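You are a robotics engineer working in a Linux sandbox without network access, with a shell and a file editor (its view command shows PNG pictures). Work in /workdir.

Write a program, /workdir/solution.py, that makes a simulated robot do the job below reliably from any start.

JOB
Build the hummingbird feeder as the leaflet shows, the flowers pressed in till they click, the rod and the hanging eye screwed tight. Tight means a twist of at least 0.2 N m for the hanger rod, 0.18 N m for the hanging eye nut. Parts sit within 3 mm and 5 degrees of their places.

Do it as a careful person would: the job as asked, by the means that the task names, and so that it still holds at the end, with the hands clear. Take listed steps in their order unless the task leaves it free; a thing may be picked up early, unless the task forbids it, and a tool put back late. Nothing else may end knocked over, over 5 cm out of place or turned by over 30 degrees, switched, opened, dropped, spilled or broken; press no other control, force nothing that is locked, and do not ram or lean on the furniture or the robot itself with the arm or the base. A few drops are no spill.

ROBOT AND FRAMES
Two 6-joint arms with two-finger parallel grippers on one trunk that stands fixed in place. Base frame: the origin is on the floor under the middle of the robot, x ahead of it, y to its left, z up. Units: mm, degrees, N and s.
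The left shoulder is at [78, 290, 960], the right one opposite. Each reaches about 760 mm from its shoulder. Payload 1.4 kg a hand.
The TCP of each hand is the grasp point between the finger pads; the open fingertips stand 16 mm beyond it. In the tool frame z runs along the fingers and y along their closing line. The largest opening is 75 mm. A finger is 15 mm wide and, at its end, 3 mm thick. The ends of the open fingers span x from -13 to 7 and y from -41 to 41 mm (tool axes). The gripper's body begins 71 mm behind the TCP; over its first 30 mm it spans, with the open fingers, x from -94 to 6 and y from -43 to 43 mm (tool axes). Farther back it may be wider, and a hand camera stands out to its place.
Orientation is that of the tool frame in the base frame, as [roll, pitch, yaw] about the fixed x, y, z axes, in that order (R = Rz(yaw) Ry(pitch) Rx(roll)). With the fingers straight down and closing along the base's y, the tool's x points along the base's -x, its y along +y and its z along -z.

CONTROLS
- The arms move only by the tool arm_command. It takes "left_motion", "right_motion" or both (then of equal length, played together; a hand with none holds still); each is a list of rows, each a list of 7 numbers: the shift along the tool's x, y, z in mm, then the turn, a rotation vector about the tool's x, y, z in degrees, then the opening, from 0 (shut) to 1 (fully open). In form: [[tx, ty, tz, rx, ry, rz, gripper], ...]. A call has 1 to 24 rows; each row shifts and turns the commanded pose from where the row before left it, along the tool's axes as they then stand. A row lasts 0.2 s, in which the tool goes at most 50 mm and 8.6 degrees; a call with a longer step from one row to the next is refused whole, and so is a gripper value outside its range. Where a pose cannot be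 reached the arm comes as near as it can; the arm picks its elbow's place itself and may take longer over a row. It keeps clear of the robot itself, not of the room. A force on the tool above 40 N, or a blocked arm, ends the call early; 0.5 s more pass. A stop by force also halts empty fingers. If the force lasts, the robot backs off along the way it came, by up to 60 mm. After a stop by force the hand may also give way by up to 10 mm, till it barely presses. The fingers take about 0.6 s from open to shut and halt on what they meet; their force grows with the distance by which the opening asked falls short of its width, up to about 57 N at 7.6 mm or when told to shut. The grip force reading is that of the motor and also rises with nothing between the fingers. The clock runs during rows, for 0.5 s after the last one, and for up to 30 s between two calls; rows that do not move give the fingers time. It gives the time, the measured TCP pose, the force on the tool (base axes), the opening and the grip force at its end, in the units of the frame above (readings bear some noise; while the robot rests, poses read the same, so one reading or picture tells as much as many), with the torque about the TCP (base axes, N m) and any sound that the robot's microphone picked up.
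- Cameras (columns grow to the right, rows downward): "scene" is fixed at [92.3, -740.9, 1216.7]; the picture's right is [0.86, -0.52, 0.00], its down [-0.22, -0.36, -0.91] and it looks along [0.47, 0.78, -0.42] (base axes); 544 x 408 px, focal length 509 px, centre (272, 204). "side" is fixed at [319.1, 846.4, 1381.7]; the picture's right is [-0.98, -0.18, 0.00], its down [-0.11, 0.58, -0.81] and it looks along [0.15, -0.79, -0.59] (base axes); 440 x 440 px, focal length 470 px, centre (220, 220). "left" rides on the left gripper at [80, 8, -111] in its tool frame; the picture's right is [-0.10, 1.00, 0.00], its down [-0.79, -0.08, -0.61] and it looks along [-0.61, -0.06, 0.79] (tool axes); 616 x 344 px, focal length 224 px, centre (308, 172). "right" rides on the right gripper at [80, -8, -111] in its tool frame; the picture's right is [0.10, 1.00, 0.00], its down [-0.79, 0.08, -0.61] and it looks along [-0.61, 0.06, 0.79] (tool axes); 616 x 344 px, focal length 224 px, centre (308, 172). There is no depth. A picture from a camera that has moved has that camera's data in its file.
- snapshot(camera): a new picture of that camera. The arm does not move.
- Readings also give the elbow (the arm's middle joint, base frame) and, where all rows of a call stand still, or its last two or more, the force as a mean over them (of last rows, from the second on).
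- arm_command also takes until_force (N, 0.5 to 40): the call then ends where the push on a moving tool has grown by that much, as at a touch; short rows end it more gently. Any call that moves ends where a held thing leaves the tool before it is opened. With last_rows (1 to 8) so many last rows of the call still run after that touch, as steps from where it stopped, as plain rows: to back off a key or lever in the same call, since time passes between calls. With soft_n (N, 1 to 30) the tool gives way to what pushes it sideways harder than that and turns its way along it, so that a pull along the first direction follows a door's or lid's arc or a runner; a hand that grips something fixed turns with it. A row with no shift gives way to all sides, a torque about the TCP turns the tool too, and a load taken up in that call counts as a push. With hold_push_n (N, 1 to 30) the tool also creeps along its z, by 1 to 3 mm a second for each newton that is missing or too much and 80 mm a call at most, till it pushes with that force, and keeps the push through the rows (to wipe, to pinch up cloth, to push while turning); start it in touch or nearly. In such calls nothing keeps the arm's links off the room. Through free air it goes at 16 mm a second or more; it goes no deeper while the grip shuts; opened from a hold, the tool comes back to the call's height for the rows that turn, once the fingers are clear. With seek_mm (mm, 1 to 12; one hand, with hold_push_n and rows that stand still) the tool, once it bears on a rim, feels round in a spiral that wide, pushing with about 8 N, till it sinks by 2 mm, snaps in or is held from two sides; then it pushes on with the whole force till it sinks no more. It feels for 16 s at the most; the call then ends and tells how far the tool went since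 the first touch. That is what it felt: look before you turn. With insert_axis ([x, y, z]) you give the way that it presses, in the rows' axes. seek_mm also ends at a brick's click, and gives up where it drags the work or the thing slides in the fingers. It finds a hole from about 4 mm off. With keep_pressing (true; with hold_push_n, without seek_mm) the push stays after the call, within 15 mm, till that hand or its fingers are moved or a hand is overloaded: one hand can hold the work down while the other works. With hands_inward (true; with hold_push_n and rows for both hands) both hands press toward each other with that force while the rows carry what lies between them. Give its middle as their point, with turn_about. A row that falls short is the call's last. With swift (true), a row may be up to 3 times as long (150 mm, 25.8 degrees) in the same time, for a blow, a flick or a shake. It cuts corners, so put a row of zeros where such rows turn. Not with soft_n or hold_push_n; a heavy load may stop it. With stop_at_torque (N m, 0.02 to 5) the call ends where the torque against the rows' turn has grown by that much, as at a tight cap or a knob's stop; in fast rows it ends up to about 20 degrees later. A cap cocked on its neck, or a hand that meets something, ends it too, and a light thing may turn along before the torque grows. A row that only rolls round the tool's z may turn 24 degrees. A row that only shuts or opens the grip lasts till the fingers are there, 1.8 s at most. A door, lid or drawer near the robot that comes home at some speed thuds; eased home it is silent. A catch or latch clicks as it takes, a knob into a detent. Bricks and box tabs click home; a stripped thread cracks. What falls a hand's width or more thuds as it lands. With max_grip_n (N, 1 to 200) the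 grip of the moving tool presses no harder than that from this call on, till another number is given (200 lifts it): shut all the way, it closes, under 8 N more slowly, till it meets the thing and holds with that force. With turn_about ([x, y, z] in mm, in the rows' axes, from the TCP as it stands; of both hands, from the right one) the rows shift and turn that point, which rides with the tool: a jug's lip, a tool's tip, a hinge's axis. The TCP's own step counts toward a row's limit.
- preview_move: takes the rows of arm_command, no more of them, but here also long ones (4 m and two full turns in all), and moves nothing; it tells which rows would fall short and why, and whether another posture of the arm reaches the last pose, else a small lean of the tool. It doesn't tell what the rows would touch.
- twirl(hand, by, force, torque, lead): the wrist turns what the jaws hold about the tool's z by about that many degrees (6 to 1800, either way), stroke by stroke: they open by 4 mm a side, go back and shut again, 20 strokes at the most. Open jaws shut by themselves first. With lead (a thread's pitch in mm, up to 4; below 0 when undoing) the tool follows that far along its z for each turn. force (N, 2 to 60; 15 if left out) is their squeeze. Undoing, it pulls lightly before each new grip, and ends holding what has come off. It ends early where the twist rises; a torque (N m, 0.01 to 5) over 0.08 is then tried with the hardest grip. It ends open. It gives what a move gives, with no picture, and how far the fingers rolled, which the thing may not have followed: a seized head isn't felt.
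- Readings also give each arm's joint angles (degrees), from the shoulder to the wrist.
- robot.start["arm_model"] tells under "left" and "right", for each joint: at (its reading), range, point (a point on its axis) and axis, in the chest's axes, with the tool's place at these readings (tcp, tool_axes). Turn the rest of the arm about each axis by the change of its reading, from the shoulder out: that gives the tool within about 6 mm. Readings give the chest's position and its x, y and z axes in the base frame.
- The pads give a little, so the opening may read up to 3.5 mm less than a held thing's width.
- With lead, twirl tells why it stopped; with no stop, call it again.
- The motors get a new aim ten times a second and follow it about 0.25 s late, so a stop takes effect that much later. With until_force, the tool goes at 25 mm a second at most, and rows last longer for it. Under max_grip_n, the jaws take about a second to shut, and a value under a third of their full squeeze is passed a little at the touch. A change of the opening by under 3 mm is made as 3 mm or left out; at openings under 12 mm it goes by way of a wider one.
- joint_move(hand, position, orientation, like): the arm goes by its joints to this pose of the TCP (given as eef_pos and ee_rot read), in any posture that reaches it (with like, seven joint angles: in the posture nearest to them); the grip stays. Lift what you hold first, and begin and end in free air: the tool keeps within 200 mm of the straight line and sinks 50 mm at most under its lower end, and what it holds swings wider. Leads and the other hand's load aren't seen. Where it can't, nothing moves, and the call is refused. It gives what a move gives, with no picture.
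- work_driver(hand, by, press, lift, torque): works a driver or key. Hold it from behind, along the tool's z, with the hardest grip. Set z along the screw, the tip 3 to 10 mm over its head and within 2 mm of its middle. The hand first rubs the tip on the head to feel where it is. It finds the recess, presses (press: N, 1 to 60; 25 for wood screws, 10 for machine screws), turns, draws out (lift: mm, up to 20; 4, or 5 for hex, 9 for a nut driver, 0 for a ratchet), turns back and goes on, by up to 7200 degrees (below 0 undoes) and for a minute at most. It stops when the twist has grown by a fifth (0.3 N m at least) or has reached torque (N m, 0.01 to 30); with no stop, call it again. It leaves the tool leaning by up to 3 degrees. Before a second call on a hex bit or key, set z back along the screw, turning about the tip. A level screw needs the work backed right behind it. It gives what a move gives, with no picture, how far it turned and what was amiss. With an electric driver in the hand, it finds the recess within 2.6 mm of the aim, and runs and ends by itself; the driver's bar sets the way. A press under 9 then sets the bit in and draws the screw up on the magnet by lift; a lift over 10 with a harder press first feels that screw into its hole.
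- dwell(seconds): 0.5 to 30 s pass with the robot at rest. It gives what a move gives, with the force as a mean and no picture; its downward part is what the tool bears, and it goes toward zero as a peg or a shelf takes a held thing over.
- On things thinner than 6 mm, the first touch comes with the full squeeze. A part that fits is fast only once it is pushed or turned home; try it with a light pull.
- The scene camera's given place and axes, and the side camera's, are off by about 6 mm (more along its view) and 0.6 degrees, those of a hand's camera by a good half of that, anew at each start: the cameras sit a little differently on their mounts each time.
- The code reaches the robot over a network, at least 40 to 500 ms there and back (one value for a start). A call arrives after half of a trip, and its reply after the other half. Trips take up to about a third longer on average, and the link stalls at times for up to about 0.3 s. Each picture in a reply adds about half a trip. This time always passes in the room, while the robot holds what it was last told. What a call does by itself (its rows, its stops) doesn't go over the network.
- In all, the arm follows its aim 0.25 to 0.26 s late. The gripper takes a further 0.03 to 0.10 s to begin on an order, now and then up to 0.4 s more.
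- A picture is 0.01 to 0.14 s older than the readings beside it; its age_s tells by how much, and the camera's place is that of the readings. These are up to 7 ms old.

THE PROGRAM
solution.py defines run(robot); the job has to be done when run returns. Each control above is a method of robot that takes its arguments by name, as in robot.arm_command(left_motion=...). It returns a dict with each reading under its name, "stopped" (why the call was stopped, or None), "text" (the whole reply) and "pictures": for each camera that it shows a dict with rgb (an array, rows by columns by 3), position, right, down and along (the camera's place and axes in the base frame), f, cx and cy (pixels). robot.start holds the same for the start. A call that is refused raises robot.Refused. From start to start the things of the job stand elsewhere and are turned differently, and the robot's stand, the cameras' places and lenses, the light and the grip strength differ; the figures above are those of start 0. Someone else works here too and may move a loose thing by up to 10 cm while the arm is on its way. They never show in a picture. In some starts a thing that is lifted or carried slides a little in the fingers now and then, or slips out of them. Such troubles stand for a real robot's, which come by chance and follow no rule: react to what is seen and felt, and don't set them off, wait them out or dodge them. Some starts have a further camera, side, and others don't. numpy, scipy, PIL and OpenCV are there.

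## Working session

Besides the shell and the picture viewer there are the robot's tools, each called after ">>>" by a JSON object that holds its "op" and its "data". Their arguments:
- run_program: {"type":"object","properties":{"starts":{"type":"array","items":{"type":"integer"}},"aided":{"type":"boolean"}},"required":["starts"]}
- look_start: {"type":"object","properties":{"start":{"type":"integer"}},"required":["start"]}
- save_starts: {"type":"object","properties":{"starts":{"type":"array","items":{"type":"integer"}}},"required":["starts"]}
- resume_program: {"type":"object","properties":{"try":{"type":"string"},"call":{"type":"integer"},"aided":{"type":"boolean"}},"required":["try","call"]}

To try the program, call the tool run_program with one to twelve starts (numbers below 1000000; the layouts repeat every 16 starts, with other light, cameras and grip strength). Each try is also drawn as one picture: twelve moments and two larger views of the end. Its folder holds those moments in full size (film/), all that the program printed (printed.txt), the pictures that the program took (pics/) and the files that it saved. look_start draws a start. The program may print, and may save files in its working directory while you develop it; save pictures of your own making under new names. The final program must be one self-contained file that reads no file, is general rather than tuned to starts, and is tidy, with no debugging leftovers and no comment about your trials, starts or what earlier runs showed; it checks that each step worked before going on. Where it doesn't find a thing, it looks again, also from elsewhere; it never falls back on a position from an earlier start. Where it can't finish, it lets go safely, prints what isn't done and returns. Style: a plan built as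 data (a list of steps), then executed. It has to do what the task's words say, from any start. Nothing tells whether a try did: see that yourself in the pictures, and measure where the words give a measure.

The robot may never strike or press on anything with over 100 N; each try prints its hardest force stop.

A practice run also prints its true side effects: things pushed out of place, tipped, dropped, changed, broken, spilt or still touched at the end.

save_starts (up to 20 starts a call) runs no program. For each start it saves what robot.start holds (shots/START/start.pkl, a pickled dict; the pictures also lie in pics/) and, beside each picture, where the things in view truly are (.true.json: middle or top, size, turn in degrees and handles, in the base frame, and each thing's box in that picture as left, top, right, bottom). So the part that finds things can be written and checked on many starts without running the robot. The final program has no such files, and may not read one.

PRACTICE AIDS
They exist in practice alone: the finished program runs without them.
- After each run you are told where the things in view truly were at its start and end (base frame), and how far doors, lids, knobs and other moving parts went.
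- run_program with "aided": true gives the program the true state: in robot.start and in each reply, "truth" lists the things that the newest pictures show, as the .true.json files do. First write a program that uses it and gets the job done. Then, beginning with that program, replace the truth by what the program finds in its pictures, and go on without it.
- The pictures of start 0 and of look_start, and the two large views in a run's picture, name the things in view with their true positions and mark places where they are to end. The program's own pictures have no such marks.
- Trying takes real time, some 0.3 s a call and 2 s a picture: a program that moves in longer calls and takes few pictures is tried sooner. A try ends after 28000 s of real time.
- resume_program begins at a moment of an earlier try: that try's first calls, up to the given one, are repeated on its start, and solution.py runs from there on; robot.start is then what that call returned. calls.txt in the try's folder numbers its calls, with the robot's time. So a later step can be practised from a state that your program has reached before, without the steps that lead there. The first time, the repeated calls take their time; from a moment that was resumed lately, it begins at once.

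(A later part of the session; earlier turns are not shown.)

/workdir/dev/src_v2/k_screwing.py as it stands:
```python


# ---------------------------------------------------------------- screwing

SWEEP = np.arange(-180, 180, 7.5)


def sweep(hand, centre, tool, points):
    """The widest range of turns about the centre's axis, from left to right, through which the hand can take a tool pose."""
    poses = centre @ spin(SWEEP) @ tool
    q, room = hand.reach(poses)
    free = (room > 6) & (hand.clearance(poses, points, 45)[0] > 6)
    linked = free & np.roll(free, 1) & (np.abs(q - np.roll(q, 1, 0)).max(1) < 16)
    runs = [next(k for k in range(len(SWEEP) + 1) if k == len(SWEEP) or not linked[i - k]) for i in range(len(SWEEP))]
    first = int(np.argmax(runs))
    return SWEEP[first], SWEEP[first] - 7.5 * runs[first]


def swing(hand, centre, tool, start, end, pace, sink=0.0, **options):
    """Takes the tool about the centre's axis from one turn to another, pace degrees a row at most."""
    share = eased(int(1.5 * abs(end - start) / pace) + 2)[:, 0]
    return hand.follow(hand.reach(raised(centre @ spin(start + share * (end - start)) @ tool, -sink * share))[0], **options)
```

```bash
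cd /workdir/dev; cat src/i_looking.py src/k_screwing.py
```

```text
# ---------------------------------------------------------------- looking

# Hand, place of the TCP, azimuth and pitch from which its camera sees a stretch of the table.
LOOKOUTS = [('left', 330, 370, 1000, 5, 0), ('left', 470, 300, 975, 0, 12), ('right', 330, -270, 1000, 0, 0),
            ('right', 470, -200, 975, 8, 12), ('left', 450, 140, 970, -15, 12), ('right', 420, -60, 970, 20, 12),
            ('left', 320, 150, 995, -15, -3), ('right', 460, -380, 970, -8, 12), ('left', 440, 460, 970, 15, 12),
            ('right', 300, -80, 995, 20, -3)]
ASIDE = {'left': (250, 420, 990), 'right': (250, -380, 990)}

# How far a held part may have slid down between the fingers, and by how much it may have swung.
SLIPS = [(0, 0), (0, 11), (0, -11), (7, 0), (15, 0), (23, 0), (-6, 0), (0, 24), (0, -24), (8, 14), (8, -14)]


class Looker:
    """Moves the hands about and keeps track of the parts."""

    def __init__(self, robot):
        self.robot, self.world = robot, World()
        self.left, self.right = self.hands = [Hand(robot, self.world, side) for side in ('left', 'right')]
        self.parts = self.world.parts
        for name in PARTS:
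            self.parts[name] = Body(self.world, None, np.eye(4), np.zeros(6), name.split()[0])
        self.basin, self.attempt = self.parts['basin'], 0

    def other(self, hand):
        return self.right if hand is self.left else self.left

    def built(self):
        """What shows where the build stands, the best marks first. The basin counts until the cover hides it."""
        return [part for part in map(self.parts.get, ('ring', 'roof', 'cover', 'rod', 'cup')) if part.fitted] or [self.basin]

    def study(self, picture, parts):
        """Measures those of the parts that the picture shows; returns the quality for each one that it confirms.

        Once one mounted part fits well, the others have to agree with it.
        """
        seen = {}
        for part in dict.fromkeys(mark for part in parts for mark in (self.built() if part is self.basin else [part])):
            anchored = part.fitted and any(mark.fitted and fit > 0.7 for mark, fit in seen.items())
            slack, gate = (0, 25) if anchored else (3.0 if part.parent is None else 1.5, 60)
            quality = part.known and self.world.track(picture, part, slack, gate=gate)
            if part.parent is picture.camera.parent and quality < 0.45 and self.world.outline(picture, part, 8)[1] > 0.25:
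                quality = self.regain(picture, part) or quality
            if quality:
                settle(self.world, part.parent if part.fitted else part)
                seen[part] = quality
            self.trace('study', picture.camera.parent.side, part.kind, round(float(quality), 2), quiet=True)
        return seen

    def regain(self, picture, part):
        """Looks for a held part along the ways in which it may slide and swing between the fingers."""
        local, down = part.local, unit(-part.parent.pose[2, :3] * (1, 0, 1))

        def trial(slide, swing):
            part.put_at(frame(slide * down, rot((0, swing, 0))) @ local, [2.5, 0.5, 3, 1.5, 5, 1.5])
            return self.world.track(picture, part, 0)
        found = self.world.best_of(part, (partial(trial, *slip) for slip in SLIPS), 0.6, 0.75)
        self.trace('regain', part.kind, round(found, 2), gap(local, part.local))
        return found

    def refind(self, picture):
        """Looks for the whole build farther afield, in case it has been moved or has turned."""
        local, shifts = self.basin.local, [np.zeros(3), *60 * around(np.arange(6) * 60)]
        keyed = [part for part in self.built() if part.shape.symmetry]

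        def trial(mark, shift):
            self.basin.put_at(frame(shift) @ local, [25, 25, 1, 0.3, 0.3, 0])
            for least in (0.2, 0.5):
                quality = self.world.track(picture, mark, 4, least)
                self.basin.loosen([4, 4, 0, 0, 0, 0])
                if quality and keyed:
                    self.basin.put_at(self.basin.local @ spin(self.world.turn_to_fit(picture, keyed[0])), [4, 4, 1, 0.3, 0.3, 3])
            return quality
        found = self.world.best_of(self.basin, (partial(trial, mark, shift) for shift in shifts for mark in self.built()[:2]), 0.55, 0.7)
        self.trace('refind', round(found, 2), gap(local, self.basin.local))
        return found

    def landmarks(self, picture):
        """The parts on the table that the picture shows, the largest first."""
        eye = picture.camera.pose
        near = [part for part in self.world.things() if not part.carried and (part in self.built() or not part.fitted and part is not self.basin)
                and picture.within(put(inv(eye), part.place)) and norm(part.place - eye[:3, 3]) < PATCHES[part.kind].farthest - 40]
        return sorted(near, key=lambda part: norm(part.place - eye[:3, 3]) / part.shape.size)

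    def confirm(self, picture, part):
        """Measures a loose part; where it fits poorly or would float, tries the other ways in which it may rest there."""
        quality = self.world.track(picture, part, 3.0)
        trust = 0 if afloat(self.world, part) else 0.8 * quality if self.attempt else quality
        if trust < 0.72 and part.shape.radius < 30 and self.world.outline(picture, part, 8)[1] > 0.45:
            pixel = picture.pixel(put(inv(picture.camera.pose) @ part.pose, STANCES[part.kind][0].seen * UP))
            if self.world.best_of(part, stances(self.world, picture, part, pixel), max(trust, PATCHES[part.kind].least - 0.05), 0.78):
                quality, part.level = 1.0, False
        self.trace('confirm', part.kind, round(float(quality), 2), part.place, angle(part.pose[:3, 2], UP))
        return quality > 0.45

    def overview(self, hand, wanted=None):
        """Checks all that the hand's camera shows against what is believed, and looks for what is missing."""
        picture = hand.picture()
        if hand.width > 40 and not hand.held:
            self.world.track(picture, hand)
        for part in self.landmarks(picture):
            loose = part.parent is None
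            if self.confirm(picture, part) if part is wanted and loose else self.study(picture, [part]):
                part.sure = True
                settle(self.world, part)
            elif loose and (part is wanted or self.world.outline(picture, part, 8)[1] > 0.7):
                part.sure = False
        small = sorted((part for part in self.world.things() if part.kind in ('flower', 'nut')),
                       key=lambda part: (part.parent is None, part.kind == 'nut', part is not wanted, not part.sure))
        for i, part in enumerate(small):
            if part.parent is None and any(twin.known and norm(twin.place - part.place) < 20 for twin in small[:i]):
                part.known = part.sure = False
        find(self.world, picture)

    def look(self, hand, *parts):
        return self.study(hand.picture(), parts)

    def spot_build(self, pictures):
        """Measures the build, and looks farther afield if its wide parts fit poorly. Returns whether they are seen."""
        def quality():
            seen = [self.study(picture, self.built()) for picture in pictures]
            return max(marks.get(part, 0) for marks in seen for part in self.built()[:3])
        best = quality()
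        if best < 0.5 and any(self.refind(picture) for picture in pictures[::-1]):
            best = quality()
        self.basin.sure = best > 0
        return self.basin.sure

    def pictures(self, hand):
        return [hand.picture(), self.other(hand).picture()]

    def measure(self, hand, part, pictures=None):
        """Measures the build and the part that goes onto it, with the cameras of both hands."""
        pictures = pictures or self.pictures(hand)
        if not self.spot_build(pictures):
            raise Trouble('the basin is not where it was')
        for picture in pictures if part not in self.built() else ():
            self.study(picture, [part])

    def jostle(self, part):
        """Allows for what a touch may have done to the build and to the part between the fingers."""
        self.basin.loosen([0.7, 0.7, 0, 0, 0, 0.5])
        part.loosen([0.4, 0.1, 0.4, 0.6, 1.0, 0.3])

    def stand_aside(self, hand):
        self.move(hand, frame(ASIDE[hand.side], pointing(0, 0)), yielding=True)

    def make_room(self, hand, *poses):
        """Sends the other hand aside if it is in the way of this one at any of the tool poses."""
        other = self.other(hand)
        points = np.concatenate([hand.cloud(hand.reach(pose)[0]) for pose in poses])
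        if other.clearance(other.pose[None], points, other.width)[0][0] < 45:
            self.stand_aside(other)

    def move(self, hand, pose, yielding=False):
        """Takes the tool to a pose by a free way. Unless it yields to the other hand, that one makes room."""
        other, (q, room) = self.other(hand), hand.reach(pose)
        if room < -2:
            raise Trouble('the %s arm does not reach' % hand.side)
        if not yielding:
            self.make_room(hand, pose)
        for attempt in range(3):
            spare, path = hand.route(q)
            if (attempt or spare < -5) and not yielding and norm(other.pose[:3, 3] - ASIDE[other.side]) > 50:
                self.stand_aside(other)
                spare, path = hand.route(q)
            if spare < -5:
                spare, path = max((spare, path), hand.detour(q), key=lambda way: way[0])
            self.trace('move', hand.side, pose[:3, 3], angle(pose[:3, 2], -UP), 'spare', spare, attempt, quiet=spare > 0 and not attempt)
            if spare < -12:
                raise Trouble('there is no free way for the %s arm' % hand.side)
            hand.travel(path, 60 if hand.held else 80)
            if np.abs(hand.q - q).max() < 3.5:
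                return
        raise Trouble('the %s arm does not get there' % hand.side)

    def lookout(self, side, x, y, z, azimuth, pitch):
        """Looks out from there, or from higher up if the build is in the way."""
        hand = getattr(self, side)
        poses = frame([(x - 0.6 * up, y, z + up) for up in (0, 40, 80, 120)], pointing(azimuth, pitch))
        poses = poses[(hand.clearance(poses, hand.obstacles(arms=False), OPEN)[0] > 30) & (hand.reach(poses)[1] > 0)]
        if len(poses) and not hand.held:
            hand.grip = 1.0
            self.move(hand, poses[0])
            self.overview(hand)

    def survey(self):
        for count, lookout in enumerate(LOOKOUTS):
            if count >= 4 and all(part.sure for part in self.parts.values() if part.shape.radius > 20):
                break
            self.lookout(*lookout)

    def view_pose(self, hand, point, distances, pitches, points, target=None, slope=-0.42):
        """A pose from which this hand's camera sees the point, with the gripper clear of the points. Each attempt gets another one."""
        azimuth, mount = heading(point - hand.chain.points[0]), hand.camera.local
        for distance in distances:
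            for pitch in pitches:
                for turn in np.roll((0, 15, -15, 35, -35), self.attempt):
                    R = pointing(azimuth + turn, pitch)
                    eye = point - distance * R @ mount[:3, :3] @ unit(np.array([0, slope, 1]))
                    pose = frame(eye - R @ mount[:3, 3], R)
                    if hand.reach(pose)[1] > 4 and (target is None or self.world.past_parts(eye, point[None], target).all()):
                        near, low = hand.clearance(pose[None], points, OPEN)
                        if near[0] > 50 and low[0] > self.world.board + 40:
                            return pose

    def viewers(self, point, target=None, distances=(230, 270, 320, 380)):
        """Takes one free hand after the other to where its camera sees the point from close by."""
        for hand in sorted(self.hands, key=lambda hand: norm(point - hand.chain.points[0])):
            pose = self.view_pose(hand, point, distances, (10, 22, 35, 0), hand.obstacles(arms=False), target)
            if pose is not None and not hand.held:
                hand.grip = 1.0
                self.move(hand, pose)
                yield hand

    def inspect(self, point, part):
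        """Looks for the part at a point, from close by."""
        part.sure = False
        for hand in self.viewers(point + 10 * UP, part):
            self.overview(hand, part)
            break
        return part.sure

    def locate_build(self):
        """Finds the basin with what is mounted on it."""
        if self.basin in self.built():
            return self.locate(self.basin)
        for hand in self.viewers(self.basin.place + 50 * UP, distances=(270, 320, 380)):
            if self.spot_build([hand.picture()]):
                return
        raise Trouble('the feeder is nowhere to be seen')

    def locate(self, part):
        """Finds a loose part: where it was last seen, else at whatever looked like it, else from the lookouts."""
        if part.known and self.inspect(part.place, part):
            return
        part.hand_to(None)
        checked = []
        for lookout in [None] + LOOKOUTS:
            if lookout:
                self.lookout(*lookout)
            leads = sorted((lead for lead in self.world.leads if lead[1] == part.kind), key=lambda lead: -lead[0])
            self.world.leads = [lead for lead in self.world.leads if lead[1] != part.kind]
            fresh = [point for _, _, point in leads if all(norm(point - old) > 60 for old in checked)]
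            for point in [part.place] if part.sure else fresh[:2]:
                if part.sure or all(norm(point - old) > 60 for old in checked):
                    checked.append(point)
                    if self.inspect(point, part) and (norm(part.place - point) < 60 or self.inspect(part.place, part)):
                        return
        raise Trouble('the %s is nowhere to be seen' % part.kind)

    def watch(self, hand, point, *poses):
        """Puts the other hand where its camera sees the build up to the point, clear of this hand's poses."""
        other, foot = self.other(hand), self.basin.place + 45 * UP
        points = np.concatenate([other.obstacles()] + [hand.cloud(hand.reach(pose)[0]) for pose in poses])
        distances = np.array([220, 260, 310, 370, 430]) + 0.25 * abs(point[2] - foot[2])
        pose = self.view_pose(other, (point + foot) / 2, distances, (45, 35, 25, 53, 60), points, slope=-0.33)
        if pose is not None and norm(gap(other.pose, pose)[:3]) > 25:
            other.grip = 1.0
            with suppress(Trouble):
                self.move(other, pose, yielding=True)
        if pose is None or norm(gap(other.pose, pose)[:3]) > 25:
            self.make_room(hand, *poses)


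# ---------------------------------------------------------------- screwing

PITCH = 1.2
SWEEP = np.arange(-180, 180, 7.5)
KNOBS = {'rod': Hold(78, 23.4, 60, 4, 57), 'nut': Hold(8, 26, 1.5, 6, 57)}

# The twist that counts as tight, with a margin for the joints' friction, and the push that keeps the basin from turning under it.
TIGHT = {'rod': 0.33, 'nut': 0.30}
FIRM = {'rod': 27.0, 'nut': 24.0}

# A hand holds a part with this tool pose, in the frame of the screw's axis, and turns it from start to end.
Stroke = namedtuple('Stroke', 'hand tool start end place')


def sweep(hand, axis, tool, points, width):
    """For each turn in SWEEP, how far the hand can take the tool pose clockwise about the axis from there."""
    poses = axis @ spin(SWEEP) @ tool
    q, room = hand.reach(poses)
    free = (room > 5) & (hand.clearance(poses, points, width)[0] > 2)
    linked = free & np.roll(free, 1) & (np.abs(q - np.roll(q, 1, 0)).max(1) < 16)
    return 7.5 * np.array([next(k for k in range(len(SWEEP)) if k == 30 or not linked[i - k]) for i in range(len(SWEEP))])


def swing(hand, axis, tool, start, end, pace, push=0.0):
    """Takes the tool about the axis from one turn to another, pace degrees a row at most; if asked, pushing down meanwhile."""
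    turns = start + np.r_[0, eased(int(1.5 * abs(end - start) / pace) + 2)[:, 0]] * (end - start)
    if not hand.follow(hand.reach(axis @ spin(turns) @ tool)[0], free=not push, push=push):
        raise Trouble('the %s arm was stopped in its stroke' % hand.side)


def bear_down(hand, *pushes):
    hand.queue([hand.slack + hand.lead_for(hand.q, push) for push in pushes])


class Builder(Fitter):
    """Screws the threaded parts on. Pushing down on them keeps the basin from turning along."""

    def __init__(self, robot):
        super().__init__(robot)
        self.twists = {name: [0.0] for name in THREADED}

    @property
    def faults(self):
        """What may end a step early: a trouble, a refused call, or sums that cannot be done with what was seen."""
        return Trouble, self.robot.Refused, ValueError, ArithmeticError, cv2.error

    def axis(self, part):
        """An upright frame on the screw's axis, at the foot of the part."""
        height = KNOBS[part.kind].height
        return frame(put(part.pose, height * UP) - height * UP)

    def start_thread(self, hand, mount):
        """Gives the held part its first turn. Returns whether it then withstands a light pull."""
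        part = mount.part
        axis = frame(mount.pose(mount.height)[:3, 3])
        tool = inv(axis) @ hand.pose
        span = sweep(hand, axis, tool, hand.obstacles(), hand.width)[len(SWEEP) // 2]
        bear_down(hand, 2, 4)
        swing(hand, axis, tool, 0, -span, 14, push=4.0)
        hand.send([hand.slack] * 2)
        self.jostle(part)
        self.measure(hand, part)
        pose, before = hand.pose, mount.height
        hand.rise(15, speed=40, free=False)
        self.basin.loosen([2, 2, 4, 1, 1, 4])
        self.measure(hand, part)
        holds = mount.height < min(before + 4.5, mount.seat.mouth + 2)
        self.trace('pull', span, 'before', before, 'after', mount.height, 'rose', hand.pose[2, 3] - pose[2, 3], holds, true=part.kind)
        if holds:
            hand.line(raised(pose, -1), speed=40, free=False)
            self.basin.loosen([2, 2, 4, 1, 1, 4])
        self.basin.level = False
        return holds

    def screw_on(self, name):
        """Starts a threaded part on its thread."""
        hand, mount = self.fetch(self.parts[name], [Mount(self.parts[name])])
        self.insert(hand, mount, self.start_thread)
        if not self.release(hand, mount) and not (mount.part.sure and mount.tilt < 10):
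            raise Trouble('the %s does not stay on its thread' % name)
        self.fasten(mount)

    def best_stroke(self, part):
        """The longest stroke that either hand can make, steep ones preferred."""
        hold, axis, others, options = KNOBS[part.kind], self.axis(part), self.left.obstacles(skip=[part], arms=False), []
        pitches = np.arange(0, 61, 7.5)
        for hand in self.hands:
            for pitch, tool in zip(pitches, grips(hold, pitches)[0]):
                spans = sweep(hand, axis, tool, others, hold.width + 16)
                start = SWEEP[spans.argmax()]
                options.append((spans.max() - 1.5 * abs(pitch - 5), Stroke(hand, tool, start, start - spans.max(), part.place)))
        stroke = max(options, key=lambda option: option[0])[1]
        self.trace('stroke', stroke.hand.side, angle(stroke.tool[:3, 2], -UP), stroke.start, stroke.end)
        if stroke.start - stroke.end < 30:
            raise Trouble('no hand can turn the %s' % part.kind)
        return stroke

    def get_ready(self, part, stroke):
        """Keeps to the stroke while the build stays where it was planned; else takes a hand to the start of a new one."""
        if stroke and norm((part.place - stroke.place)[:2]) < 10:
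            return stroke
        if stroke:
            stroke.hand.withdraw()
        stroke = self.best_stroke(part)
        hand, poses = stroke.hand, self.axis(part) @ spin(np.linspace(stroke.start, stroke.end, 6)) @ stroke.tool
        hand.grip = (KNOBS[part.kind].width + 16) / OPEN
        self.make_room(hand, poses[0])
        self.move(hand, hand.outside(poses[0]))
        self.watch(hand, part.place, *poses)
        self.measure(hand, part)
        return stroke

    def regrip(self, stroke, part):
        """Grips the part at the start of the stroke. Returns its axis."""
        axis = self.axis(part)
        self.close_in(stroke.hand, axis @ spin(stroke.start) @ stroke.tool, 2.5)
        if not self.pinch(stroke.hand, KNOBS[part.kind]):
            self.trace('missed', stroke.hand.width)
            raise Trouble('the fingers missed the %s' % part.kind)
        return axis

    def swing_back(self, stroke, mount, axis, end, push):
        """Lets go at the end of a stroke, returns to its start and looks. Returns how far the build has turned along."""
        hand, part, ring = stroke.hand, mount.part, self.built()[0]
        bear_down(hand, 0.6 * push, 0.3 * push, -0.5, -0.5)
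        hand.set_fingers(hand.width + 17)
        swing(hand, axis, stroke.tool, end, stroke.start, 24)
        pictures = self.pictures(hand)
        along = self.world.turn_to_fit(max(pictures, key=lambda picture: self.world.outline(picture, ring, 8)[1]), ring)
        self.basin.put_at(self.basin.local @ spin(along))
        self.basin.loosen([1.5, 1.5, 0, 0, 0, 2])
        sunk = np.clip(mount.height, 0, (stroke.start - end) / 360 * PITCH)
        part.put_at(raised(part.local, -sunk) @ spin(end - stroke.start - along))
        part.loosen([0, 0, 0.6, 0, 0, 8 * bool(part.shape.symmetry)])
        self.measure(hand, part, pictures)
        return abs(along)

    def run_down(self, stroke, mount):
        """Makes one quick stroke. If that turns the whole build along, it notes the twist."""
        hand, axis = stroke.hand, self.regrip(stroke, mount.part)
        bear_down(hand, 4, 8)
        swing(hand, axis, stroke.tool, stroke.start, stroke.end, 18, 8.0)
        twist = hand.twist
        along = self.swing_back(stroke, mount, axis, stroke.end, 8.0)
        self.trace('stroked', mount.height, 'along', along, 'twist', twist, self.basin.place, true=mount.part.kind)
        if along > 15 and twist > 0.1 or along > 40:
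            self.twists[mount.part.kind].append(twist)

    def wrench(self, stroke, mount):
        """Makes one stroke leg by leg, pushing firmly once the thread resists, and notes the twist reached."""
        hand, axis, kind = stroke.hand, self.regrip(stroke, mount.part), mount.part.kind
        ends, push, felt = np.linspace(stroke.start, stroke.end, max(4, int((stroke.start - stroke.end) / 30)) + 1), 0.0, [0.0]
        for start, end in zip(ends, ends[1:]):
            before, push = push, min(FIRM[kind] if max(self.twists[kind][-1], *felt) > 0.17 else 14.0, hand.most_push())
            bear_down(hand, *np.arange(before + 5, push, 5), push)
            swing(hand, axis, stroke.tool, start, end, 12, push)
            felt.append(hand.twist)
            self.trace('leg', push, felt[-1], hand.reading[hand.side + '_contact_force'], hand.most_push())
            if np.mean(felt[-2:]) > TIGHT[kind]:
                break
        self.twists[kind].append(np.mean(felt[-2:]))
        along = self.swing_back(stroke, mount, axis, end, push)
        self.trace('wrenched', mount.height, 'along', along, self.basin.place, true=mount.part.kind)

    def tighten(self, name):
        """Turns a started part stroke by stroke until it sits on its seat and takes the full twist, or nearly that twice."""
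        mount, twists, stroke, turned = Mount(self.parts[name]), self.twists[name], None, 0
        while mount.height > 3 or twists[-1] < TIGHT[name] and min(twists[-2:]) < 0.8 * TIGHT[name]:
            if turned > 14 * 360:
                raise Trouble('the %s does not get tight' % name)
            stroke = self.get_ready(mount.part, stroke)
            turned += stroke.start - stroke.end
            if len(twists) > 1 or mount.height < 1.2:
                self.wrench(stroke, mount)
            else:
                self.run_down(stroke, mount)
        if stroke:
            stroke.hand.withdraw()

    def clear_hands(self):
        """Sets down what the hands hold and takes them aside, as far as that works."""
        for hand in self.hands:
            with suppress(*self.faults):
                if hand.held:
                    self.put_away(hand)
                hand.queue([hand.slack])
                hand.set_fingers(hand.width + 14)
                hand.withdraw()
        for hand in self.hands:
            with suppress(*self.faults):
                self.stand_aside(hand)
```

```bash
cd /workdir/dev; cat src/j_fitting.py src/l_plan.py
```

```text
# ---------------------------------------------------------------- fitting parts

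# What a part sits on and how high in that one's frame; how far above that it meets its hole or pin, with which
# height of its own; from how high it comes; how well it must be aimed; how far the fingers may lean; the turns it
# may have; and where it comes to rest before it is pressed or screwed on.
Seat = namedtuple('Seat', 'on height mouth aim clear tolerance lean turns rest', defaults=[AZIMUTHS, 0.0])
SEATS = {'cover': Seat('basin', 29.0, 34.0, 5.0, 55, 1.0, 40), 'ring': Seat('cover', 9.0, 18.8, 0.0, 45, 1.2, 40, AZIMUTHS[::6]),
         'flower': Seat('cover', 1.0, 8.0, 0.0, 30, 0.9, 22, rest=1.3), 'rod': Seat('basin', 56.8, 11.2, 0.0, 33, 0.9, 22, rest=8.8),
         'roof': Seat('rod', 58.3, 57.7, 22.5, 99, 1.2, 32), 'cup': Seat('rod', 101.9, 36.6, 0.0, 58, 0.9, 25),
         'nut': Seat('rod', 127.6, 10.9, 0.0, 32, 0.9, 22, rest=5.8)}
THREADED = ('rod', 'nut')
PECKS = 1.3 * np.r_[np.zeros((3, 3)), around([0, 180, 90, 270])]
ON_ITS_SIDE = frame((0, 16, 18.6), rot((97.5, 0, 0)))
PRESSES = (22, 30, 38)
AWKWARD = 6.0
EASY_REACH = 455.0


class Mount:
    """A part on its way onto its seat. Heights count from where it is to end."""

    def __init__(self, part, port=None):
        self.part, self.port, self.seat, self.turn = part, port, SEATS[part.kind], 0.0
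        self.offset = self.seat.height * UP + (0 if port is None else PORT_RADIUS * around(90.0 * port))
        self.keyed = len(self.seat.turns) < len(AZIMUTHS)

    def pose(self, height=0.0):
        return self.part.world.parts[self.seat.on].pose @ frame(self.offset + height * UP) @ spin(self.turn)

    def goal(self):
        return Goal(self.pose() @ spin(-self.turn), self.seat.turns, self.seat.clear, 60 * (self.part.kind in THREADED), True, self.seat.lean)

    def tool(self, height):
        return self.pose(height) @ inv(self.part.local)

    @property
    def point(self):
        return put(self.part.pose, self.seat.aim * UP)

    @property
    def mouth(self):
        return put(self.pose(self.seat.mouth), self.seat.aim * UP)

    @property
    def height(self):
        return put(inv(self.pose()), self.point)[2] - self.seat.aim

    @property
    def aside(self):
        return norm(put(inv(self.pose()), self.point)[:2])

    @property
    def tilt(self):
        return angle(self.part.pose[:3, 2], self.pose()[:3, 2])

    @property
    def askew(self):
        return heading(self.part.pose[:3, 0] @ self.pose()[:3, :3])

    def touch(self):
        """Takes in that the part bears on something, so that it cannot be above its rim."""
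        world, above = self.part.world, self.height - self.seat.mouth
        if 0 < above < 4:
            own, below = (lever(self.point - body.place) @ body.jacobian() for body in (self.part, world.parts[self.seat.on]))
            world.learn((own - below)[2:3] / 0.4, np.array([-0.3 - above]) / 0.4)

    def entered(self):
        return self.height < self.seat.mouth - min(3.0, 0.6 * (self.seat.mouth - self.seat.rest))

    def seated(self):
        square = abs(self.askew) < 4 and self.height < 2.5 if self.keyed else self.height < self.seat.rest + 4
        return square and self.aside < 3 and self.tilt < 4


class Handler(Looker):
    """Takes parts and sets them down."""

    def __init__(self, robot):
        super().__init__(robot)
        self.homes, self.site = {}, None

    def choose(self, part, pose, goal, extra=np.zeros((0, 3)), hold=None):
        """The best grasp of either hand that takes the part from the pose to the goal."""
        others = np.r_[self.left.obstacles(skip=[part], arms=False), extra]
        found = [best_grasp(hand, part, hold or hold_for(part, pose, goal), pose, goal, others) for hand in self.hands]
        return min((grasp for grasp in found if grasp), key=lambda grasp: grasp.cost, default=None)

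    def stretch(self, point):
        """How far the nearer arm has to reach out for the point."""
        return min(norm((point - hand.chain.points[0])[:2]) for hand in self.hands)

    def wide_parts(self, *kinds):
        """Points on parts of the feeder as they will sit where it is finished."""
        heights = {'basin': 0, 'ring': 38, 'rod': 57, 'roof': 114}
        site = self.basin.place if self.site is None else self.site
        return np.concatenate([SHAPES[kind].cloud + site + heights[kind] * UP for kind in kinds])

    def inland(self, spot):
        """The spot, drawn in from the board's long edges toward the middle of where the wide parts first stood."""
        middle = np.mean([self.homes.get(part, part.place)[0] for part in self.world.things() if part.shape.radius > 50])
        return np.r_[np.clip(spot[0], middle - 80, middle + 80), spot[1:]]

    def rests(self, part, pose):
        """The ways to set down a part that has the pose: where it is, or where a wide part first stood.

        It may be left as it is or be set upright; a flower that stands on its head can only be laid on its side.
        """
        others = np.r_[self.left.obstacles(skip=[part], arms=False), self.wide_parts('basin', 'ring')]
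        others = others[others[:, 2] < self.world.board + 70, :2]
        own = footprint(part, pose)
        spots = [own]
        for other, home in self.homes.items():
            spare = min(other.shape.radius - part.shape.radius - 10, 0.55 * other.shape.radius)
            ways = around([heading(hand.chain.points[0] - home) for hand in self.hands] + [0, 90, 270])
            spots += map(self.inland, [home, *home + spare * ways] if spare > 15 else [home] if spare > -18 else [])
        for spot in spots:
            free = norm(others - spot[:2]).min() - 3
            if free > part.shape.radius and not on_its_head(pose):
                yield Goal(frame(spot), AZIMUTHS, 30, rights=40 * (part.kind == 'nut' and not upright(pose)))
            for there in frame(spot) @ spin(AZIMUTHS[::3]) if free > part.shape.size and not upright(pose) else ():
                yield Goal(there @ frame(-own) @ pose, [0.0], 30, lean=np.inf)
                if on_its_head(pose):
                    yield Goal(there @ ON_ITS_SIDE, AZIMUTHS, 30, lean=np.inf)

    def plucks(self, part):
        """Ways to move a flower or the nut that offers no proper grip: pinched regardless of how it lies, and set down nearer."""
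        foot = frame(footprint(part, part.pose))
        for rest in self.rests(part, foot) if part.kind in ('flower', 'nut') else ():
            grasp = self.choose(part, foot, rest._replace(turns=AZIMUTHS), hold=ANY_HOLD)
            if grasp and norm(rest.pose[:3, 3] - foot[:3, 3]) > 30:
                there = rest.pose @ spin(grasp.turn) @ inv(foot) @ part.pose
                yield (grasp.cost + self.stretch(there[:3, 3]) / 20, grasp._replace(tool=inv(part.pose) @ foot @ grasp.tool),
                       Goal(there, [0.0], 30, lean=np.inf))

    def relay(self, part, goal, limit=np.inf):
        """Moves the part to a spot from which it goes to the goal at a cost under the limit. Returns whether there was one.

        A lying rod only has to get to where it can be stood up. With no limit and no such spot, a part is at least brought nearer.
        """
        options, nearer, shoulder = [], [], min((hand.chain.points[0] for hand in self.hands), key=lambda point: norm(point - goal.pose[:3, 3]))
        rests = sorted(self.rests(part, part.pose), key=lambda rest: norm(rest.pose[:3, 3] - shoulder) + 1000 * (not upright(rest.pose)))
        for rest in rests:
            first = self.choose(part, part.pose, rest)
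            stand_up = Goal(frame(footprint(part, rest.pose)), AZIMUTHS, 30)
            second = first and self.choose(part, rest.pose, stand_up if part.kind == 'rod' and not upright(rest.pose) else goal)
            if second and second.cost < limit:
                options.append((second.cost + first.cost / 2, first, rest))
                if len(options) == 6 or second.cost + first.cost < AWKWARD:
                    break
            elif first and limit == np.inf and norm(rest.pose[:3, 3] - shoulder) < norm(part.place - shoulder) - 40:
                nearer.append((first.cost + norm(rest.pose[:3, 3] - shoulder) / 10, first, rest))
        options = options or nearer or (self.plucks(part) if limit == np.inf else ())
        cost, first, rest = min(options, key=lambda option: option[0], default=(None, None, None))
        if first:
            self.trace('relay', part.kind, first.hand.side, first.cost, cost - first.cost / 2, rest.pose[:3, 3], upright(rest.pose))
            self.take(part, first)
            self.set_down(first.hand, rest)
        return first is not None

    def fetch(self, part, mounts):
        """Takes the part with the grasp that best suits one of the mounts. Returns the hand and that mount."""
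        if part.carried:
            return part.parent, mounts[0]
        for last in (False, False, False, True):
            self.locate(part)
            options = [(grasp, mount) for mount in mounts for grasp in [self.choose(part, part.pose, mount.goal())] if grasp]
            grasp, mount = min(options, key=lambda option: option[0].cost, default=(None, mounts[0]))
            self.trace('fetch', part.kind, part.place, grasp and (grasp.hand.side, round(grasp.cost, 1), round(angle(grasp.tool[:3, 2], -UP))))
            if last or grasp and grasp.cost < AWKWARD or not self.relay(part, mount.goal(), grasp.cost - 2.5 if grasp else np.inf):
                break
        if grasp is None:
            raise Trouble('no hand gets the %s to its seat' % part.kind)
        self.take(part, grasp)
        return grasp.hand, mount

    def take(self, part, grasp):
        hand, planned = grasp.hand, part.pose
        hand.grip = grasp.opening / OPEN
        self.make_room(hand, planned @ grasp.tool)
        outside = hand.outside(planned @ grasp.tool, 50)
        self.move(hand, outside)
        for back in (50, 18):
            picture = hand.picture()
            if not self.study(picture, [part]) and (back > 20 or self.world.outline(picture, part, 8)[1] > 0.6):
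                if part.parent is None and part not in self.built():
                    self.overview(hand, part)
                raise Trouble('the %s is not where it was' % part.kind)
            if back > 20:
                way = gap(planned @ grasp.tool, outside)
                hand.line(moved(part.pose @ grasp.tool, way * 18 / max(18, norm(way[:3]))), speed=70)
        self.close_in(hand, part.pose @ grasp.tool)
        if part.parent is None and part.pose[2, 2] > 0.999 and part.shape.radius > 50:
            self.homes.setdefault(part, part.place)
        self.grasp(hand, part, grasp.hold)
        self.lift(hand)
        self.look(hand, part)
        self.trace('took', part.kind, hand.width, gap(inv(grasp.tool), part.local))

    def lift(self, hand, height=30):
        """Lifts the held part straight up; off the build, far enough to clear it."""
        part = hand.held
        if part is not self.basin and norm((part.place - self.basin.place)[:2]) < 60:
            height = max(5, SEATS[part.kind].clear - Mount(part).height)
        hand.rise(height)

    def close_in(self, hand, pose, tolerance=1.8):
        for speed in (70, 40, 40, 40, 40):
            if norm(gap(hand.pose, pose)[:3]) > tolerance:
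                hand.line(pose, speed=speed)

    def pinch(self, hand, hold):
        hand.set_fingers(0, hold.force)
        return hand.width > 5 if hold is ANY_HOLD else abs(hand.width - hold.width + 1) < 4

    def grasp(self, hand, part, hold):
        """Shuts the fingers on a round part, which centres it between them."""
        opening = hand.width
        if not self.pinch(hand, hold):
            self.trace('missed', hand.width)
            hand.set_fingers(opening)
            part.sure = False
            raise Trouble('the fingers missed the %s' % part.kind)
        hand.held, hand.held_width, hand.taken_at, hand.sounds, part.level = part, hand.width, part.pose, '', False
        part.hand_to(hand)
        self.world.forget(hand.misjudged, *MISJUDGED.get(part.kind, (0.5, 0.0)))
        part.loosen([0.7, 3, 0.7, 4, 1.5, 0.5])
        if hold is not ANY_HOLD:
            local, rows = part.local, np.zeros((2, len(self.world.state)))
            rows[0, part.at] = lever(local[:3, 2] * hold.height)[1] / 0.4
            rows[1, part.at[3:]] = np.cross(local[:3, 2], (0, 1, 0)) / 1.5
            self.world.learn(rows, -np.array([put(local, hold.height * UP)[1] / 0.4, np.degrees(local[1, 2]) / 1.5]))

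    def let_go(self, hand, parent):
        """Eases off, opens the fingers and draws them away."""
        part, hand.held = hand.held, None
        part.hand_to(parent)
        part.loosen([1.5, 1.5, 2, 1.5, 1.5, 1.5])
        hand.queue([hand.slack] * 2)
        hand.set_fingers(hand.width + 14)
        hand.withdraw()

    def set_down(self, hand, goal):
        part, turn = hand.held, best_turn(hand, goal)
        if turn is None:
            raise Trouble('the %s cannot be set down there' % part.kind)
        pose = goal.pose @ spin(turn)
        self.move(hand, raised(pose, 28) @ inv(righted(hand, goal)))
        self.look(hand, part, self.built()[0])
        part.put_at(righted(hand, goal))
        hand.line(raised(pose, 8) @ inv(part.local), speed=50)
        hand.dip(part.place, part.place[2] - pose[2, 3] + 3)
        self.let_go(hand, None)

    def put_away(self, hand):
        """Sets down what the hand holds at a free spot, or else where it was taken."""
        self.lift(hand, 10)
        rests = self.rests(hand.held, hand.taken_at) if hand.held is not self.basin else ()
        self.set_down(hand, next((rest for rest in rests if best_turn(hand, rest) is not None), Goal(hand.taken_at, AZIMUTHS, 30)))

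    def clear_space(self):
        """Picks the site for finishing the feeder, and moves those parts away that no hand could take once it grows there."""
        small = [part for part in self.world.things() if part.parent is None and part.shape.radius < 30]
        costs = {part: self.choose(part, part.pose, Goal(part.pose, [0.0], 30)) for part in small}
        hemmed_in = any(costs[part] is None and norm(part.place - self.basin.place) < 150 for part in small)
        home = self.inland(self.homes.get(self.parts['cover'], self.basin.place))
        if hemmed_in or self.stretch(self.basin.place) > max(EASY_REACH, self.stretch(home) + 25):
            self.site = home
        for part, now in costs.items():
            wide = self.wide_parts('basin', 'ring', *(('rod', 'roof') if part.kind in ('cup', 'nut') else ()))
            if now and norm(wide - part.place).min() < 130:
                later = self.choose(part, part.pose, Goal(part.pose, [0.0], 30), wide)
                self.trace('space', part.kind, now.cost, later and later.cost, quiet=True)
                if later is None or later.cost > now.cost + 5:
                    self.locate(part)
                    self.relay(part, Goal(frame(wide.mean(0) + 60 * UP), AZIMUTHS, 30))

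    def carry_build(self):
        """Carries the build by its stud to the site where it is to be finished."""
        if self.site is not None and norm(self.basin.place - self.site) > 40:
            goal = Goal(frame(self.site), AZIMUTHS, 30)
            grasp = self.choose(self.basin, self.basin.pose, goal)
            if grasp is None:
                raise Trouble('no hand can carry the basin')
            self.trace('carry', grasp.hand.side, grasp.cost, angle(grasp.tool[:3, 2], -UP), self.site)
            self.take(self.basin, grasp)
            self.set_down(grasp.hand, goal)
            self.locate_build()
        self.site = None


class Fitter(Handler):
    """Puts parts on their seats."""

    def __init__(self, robot):
        super().__init__(robot)
        self.free_ports = [0, 1, 2, 3]

    def aim(self, hand, mount, offset):
        """Brings the held part to where the shoulder alone can dip it into its hole, or onto its pin."""
        seat, far = mount.seat, True
        for last in [False] * 5 + [True]:
            if far:
                hand.line(frame(hand.above(mount.point, 9) + offset) @ mount.tool(seat.mouth), speed=50)
            self.measure(hand, mount.part)
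            miss, above = norm(hand.miss(mount.point, mount.mouth + offset)), mount.height - seat.mouth
            self.trace('aim', above, hand.miss(mount.point, mount.mouth + offset), 'tilt', mount.tilt)
            far = miss > 6 or not 2.0 < above < 15 or mount.tilt > 5
            if last and (miss > 6 or mount.tilt > 10):
                raise Trouble('the %s cannot be lined up with its seat' % mount.part.kind)
            if last or not far and miss < seat.tolerance:
                return
            if not far:
                hand.trim(mount.point, mount.mouth + offset)

    def enter(self, hand, mount):
        """Dips the part, and nudges it if it bears on a rim. Returns whether it may be in."""
        hand.dip(mount.point, mount.height - mount.seat.mouth + 5.5)
        self.jostle(mount.part)
        self.measure(hand, mount.part)
        self.trace('dipped', mount.height - mount.seat.mouth, 'aside', mount.aside, 'tilt', mount.tilt, true=mount.part.kind)
        if mount.aside < 5 and not mount.entered():
            hand.press(mount.point, 6)
            self.jostle(mount.part)
            self.measure(hand, mount.part)
            self.trace('nudged', mount.height - mount.seat.mouth, 'aside', mount.aside, 'tilt', mount.tilt, true=mount.part.kind)
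            mount.touch()
        return mount.aside < 5 and (mount.entered() or mount.part.kind in THREADED)

    def insert(self, hand, mount, finish):
        """Brings the held part over its seat and tries to start it in, until finish tells that it is home."""
        seat, turn = mount.seat, best_turn(hand, mount.goal())
        if turn is None:
            raise Trouble('the %s sits badly in the fingers' % mount.part.kind)
        mount.turn = turn
        self.move(hand, mount.tool(seat.clear))
        self.watch(hand, mount.mouth, *mount.pose() @ spin([0, -50, -100] if mount.part.kind in THREADED else [0]) @ inv(mount.part.local))
        self.measure(hand, mount.part)
        if norm(gap(hand.pose, mount.tool(seat.clear))[:2]) > 12:
            self.move(hand, mount.tool(seat.clear))
        for offset in PECKS:
            self.aim(hand, mount, offset)
            if self.enter(hand, mount) and finish(hand, mount):
                return
            hand.rise(max(seat.mouth + 7 - mount.height, 3), speed=50, free=False)
            self.jostle(mount.part)
        raise Trouble('the %s does not go in' % mount.part.kind)

    def lower(self, hand, mount):
        """Lowers the part as far as it goes. Returns whether it is then well in."""
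        before = np.inf
        while mount.seat.rest + 1.5 < mount.height < before - 2.5:
            before = mount.height
            hand.line(mount.tool(max(before - 16, mount.seat.rest - 3)), speed=40, free=False)
            self.trace('lower', mount.height, mount.aside)
        return mount.height < mount.seat.mouth - 8

    def click(self, hand, mount):
        """Presses the held flower harder and harder. Returns whether it has clicked, or at least stays in its port."""
        for force in PRESSES:
            hand.press(mount.point, force)
            self.trace('press', force, hand.most_push(), hand.sounds, mount.height, mount.aside)
            if 'snap' in hand.sounds:
                break
            self.jostle(mount.part)
            self.measure(hand, mount.part)
            if not mount.entered():
                return False
        return True

    def poke(self, hand, mount, axes):
        """Presses a flower that stands loose in its port with the shut fingertips, until it clicks."""
        top = mount.part.shape.height * UP
        hand.set_fingers(0, 20)
        self.move(hand, frame(put(mount.part.pose, top) + 30 * UP, axes) @ frame(-TIP * UP))
        self.measure(hand, mount.part)
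        self.close_in(hand, frame(put(mount.part.pose, top) + hand.above(put(hand.pose, TIP * UP), 7), axes) @ frame(-TIP * UP))
        hand.dip(put(hand.pose, TIP * UP), 9)
        for force in PRESSES:
            if 'snap' not in hand.sounds:
                hand.press(put(hand.pose, TIP * UP), force)
                self.trace('poke', force, hand.sounds, put(inv(mount.part.pose) @ hand.pose, TIP * UP), true='flower')
        hand.rise(35, free=False)

    def on_seat(self, mount, eyes):
        """Looks at a part that has been let go. Returns whether it is seen on its seat."""
        part, pictures = mount.part, [eye.picture() for eye in eyes]
        for picture in pictures:
            self.study(picture, self.built())

        def trial(local):
            part.put_at(local, [1.2, 1.2, 3, 2, 2, 3])
            return max([self.world.track(picture, part, 1.0) for picture in pictures])
        resting = inv(self.basin.pose) @ mount.pose(mount.seat.rest)
        part.sure = bool(self.world.best_of(part, [partial(trial, local) for local in (resting, part.local)], 0.4, 0.7))
        self.trace('released', part.sure, mount.height, mount.aside, mount.tilt, mount.askew, mount.seated(), true=part.kind)
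        if not part.sure:
            part.put_at(resting, [1.2, 1.2, 3, 2, 2, 3])
        return part.sure and mount.seated()

    def release(self, hand, mount):
        """Lets go of the part. Returns whether it is seen on its seat, from here or on a closer look."""
        self.let_go(hand, self.basin)
        if not mount.keyed:
            mount.turn += mount.askew
        return self.on_seat(mount, self.hands) or any(self.on_seat(mount, [eye]) for eye in self.viewers(mount.pose()[:3, 3]))

    def fasten(self, mount):
        """From now on the part counts as mounted, square on its seat."""
        part, sideways = mount.part, [0, 1, 3, 4]
        misses = gap(part.local, inv(self.basin.pose) @ mount.pose())
        self.world.learn(np.eye(len(self.world.state))[part.at[sideways]] / 0.4, misses[sideways] / 0.4)
        part.fitted = part.sure = True

    def fit(self, name):
        """Sets a part on its seat."""
        hand, mount = self.fetch(self.parts[name], [Mount(self.parts[name])])
        self.insert(hand, mount, self.lower)
        if not self.release(hand, mount):
            raise Trouble('the %s is not on its seat' % name)
        self.fasten(mount)

    def click_in(self, count):
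        """Presses flowers into the ports until so many have clicked. Those near the arms go first and leave room for the others."""
        while len(self.free_ports) > len(FLOWERS) - count:
            flower = min((self.parts[name] for name in FLOWERS if not self.parts[name].fitted),
                         key=lambda part: (part.parent is None, not part.known, self.stretch(part.place)))
            hand, mount = self.fetch(flower, [Mount(flower, port) for port in self.free_ports])
            self.insert(hand, mount, self.click)
            axes = hand.pose[:3, :3]
            try:
                if self.release(hand, mount) and 'snap' not in hand.sounds:
                    self.poke(hand, mount, axes)
                if 'snap' not in hand.sounds:
                    raise Trouble('the flower does not click')
            finally:
                if 'snap' in hand.sounds:
                    self.free_ports.remove(mount.port)
                    self.fasten(mount)


# ---------------------------------------------------------------- the plan

# A step that is not needed only makes the later ones easier.
Step = namedtuple('Step', 'text action arguments needed', defaults=[(), True])
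PLAN = [Step('look over the table', Builder.survey, needed=False),
        Step('find the basin', Builder.locate_build),
        Step('put the cover on the basin', Builder.fit, ['cover']),
        Step('make room around the feeder', Builder.clear_space, needed=False),
        Step('put the perch ring on the cover', Builder.fit, ['ring']),
        Step('bring the feeder within easy reach', Builder.carry_build, needed=False),
        *[Step('press in flower %d' % number, Builder.click_in, [number]) for number in (1, 2, 3, 4)],
        Step('start the hanger rod on its thread', Builder.screw_on, ['rod']),
        Step('screw the hanger rod tight', Builder.tighten, ['rod']),
        Step('slide the rain roof onto the rod', Builder.fit, ['roof']),
        Step('slide the ant moat onto the rod', Builder.fit, ['cup']),
        Step('start the hanging eye on its thread', Builder.screw_on, ['nut']),
        Step('screw the hanging eye tight', Builder.tighten, ['nut'])]
TRIES = 6


def carry_out(builder, step):
    """Tries a step, and again after whatever went wrong. Returns whether it worked."""
    for attempt in range(TRIES):
        builder.attempt = attempt
        try:
            if attempt and builder.basin.known:
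                builder.locate_build()
            step.action(builder, *step.arguments)
            return True
        except builder.faults as trouble:
            print('Could not %s: %s.' % (step.text, trouble))
            builder.clear_hands()
    return False


def run(robot):
    builder = Builder(robot)
    for index, step in enumerate(PLAN):
        if not carry_out(builder, step) and step.needed:
            print('Not done: %s.' % '; '.join(step.text for step in PLAN[index:] if step.needed))
            return
    builder.clear_hands()
    print('The feeder is built.')
```

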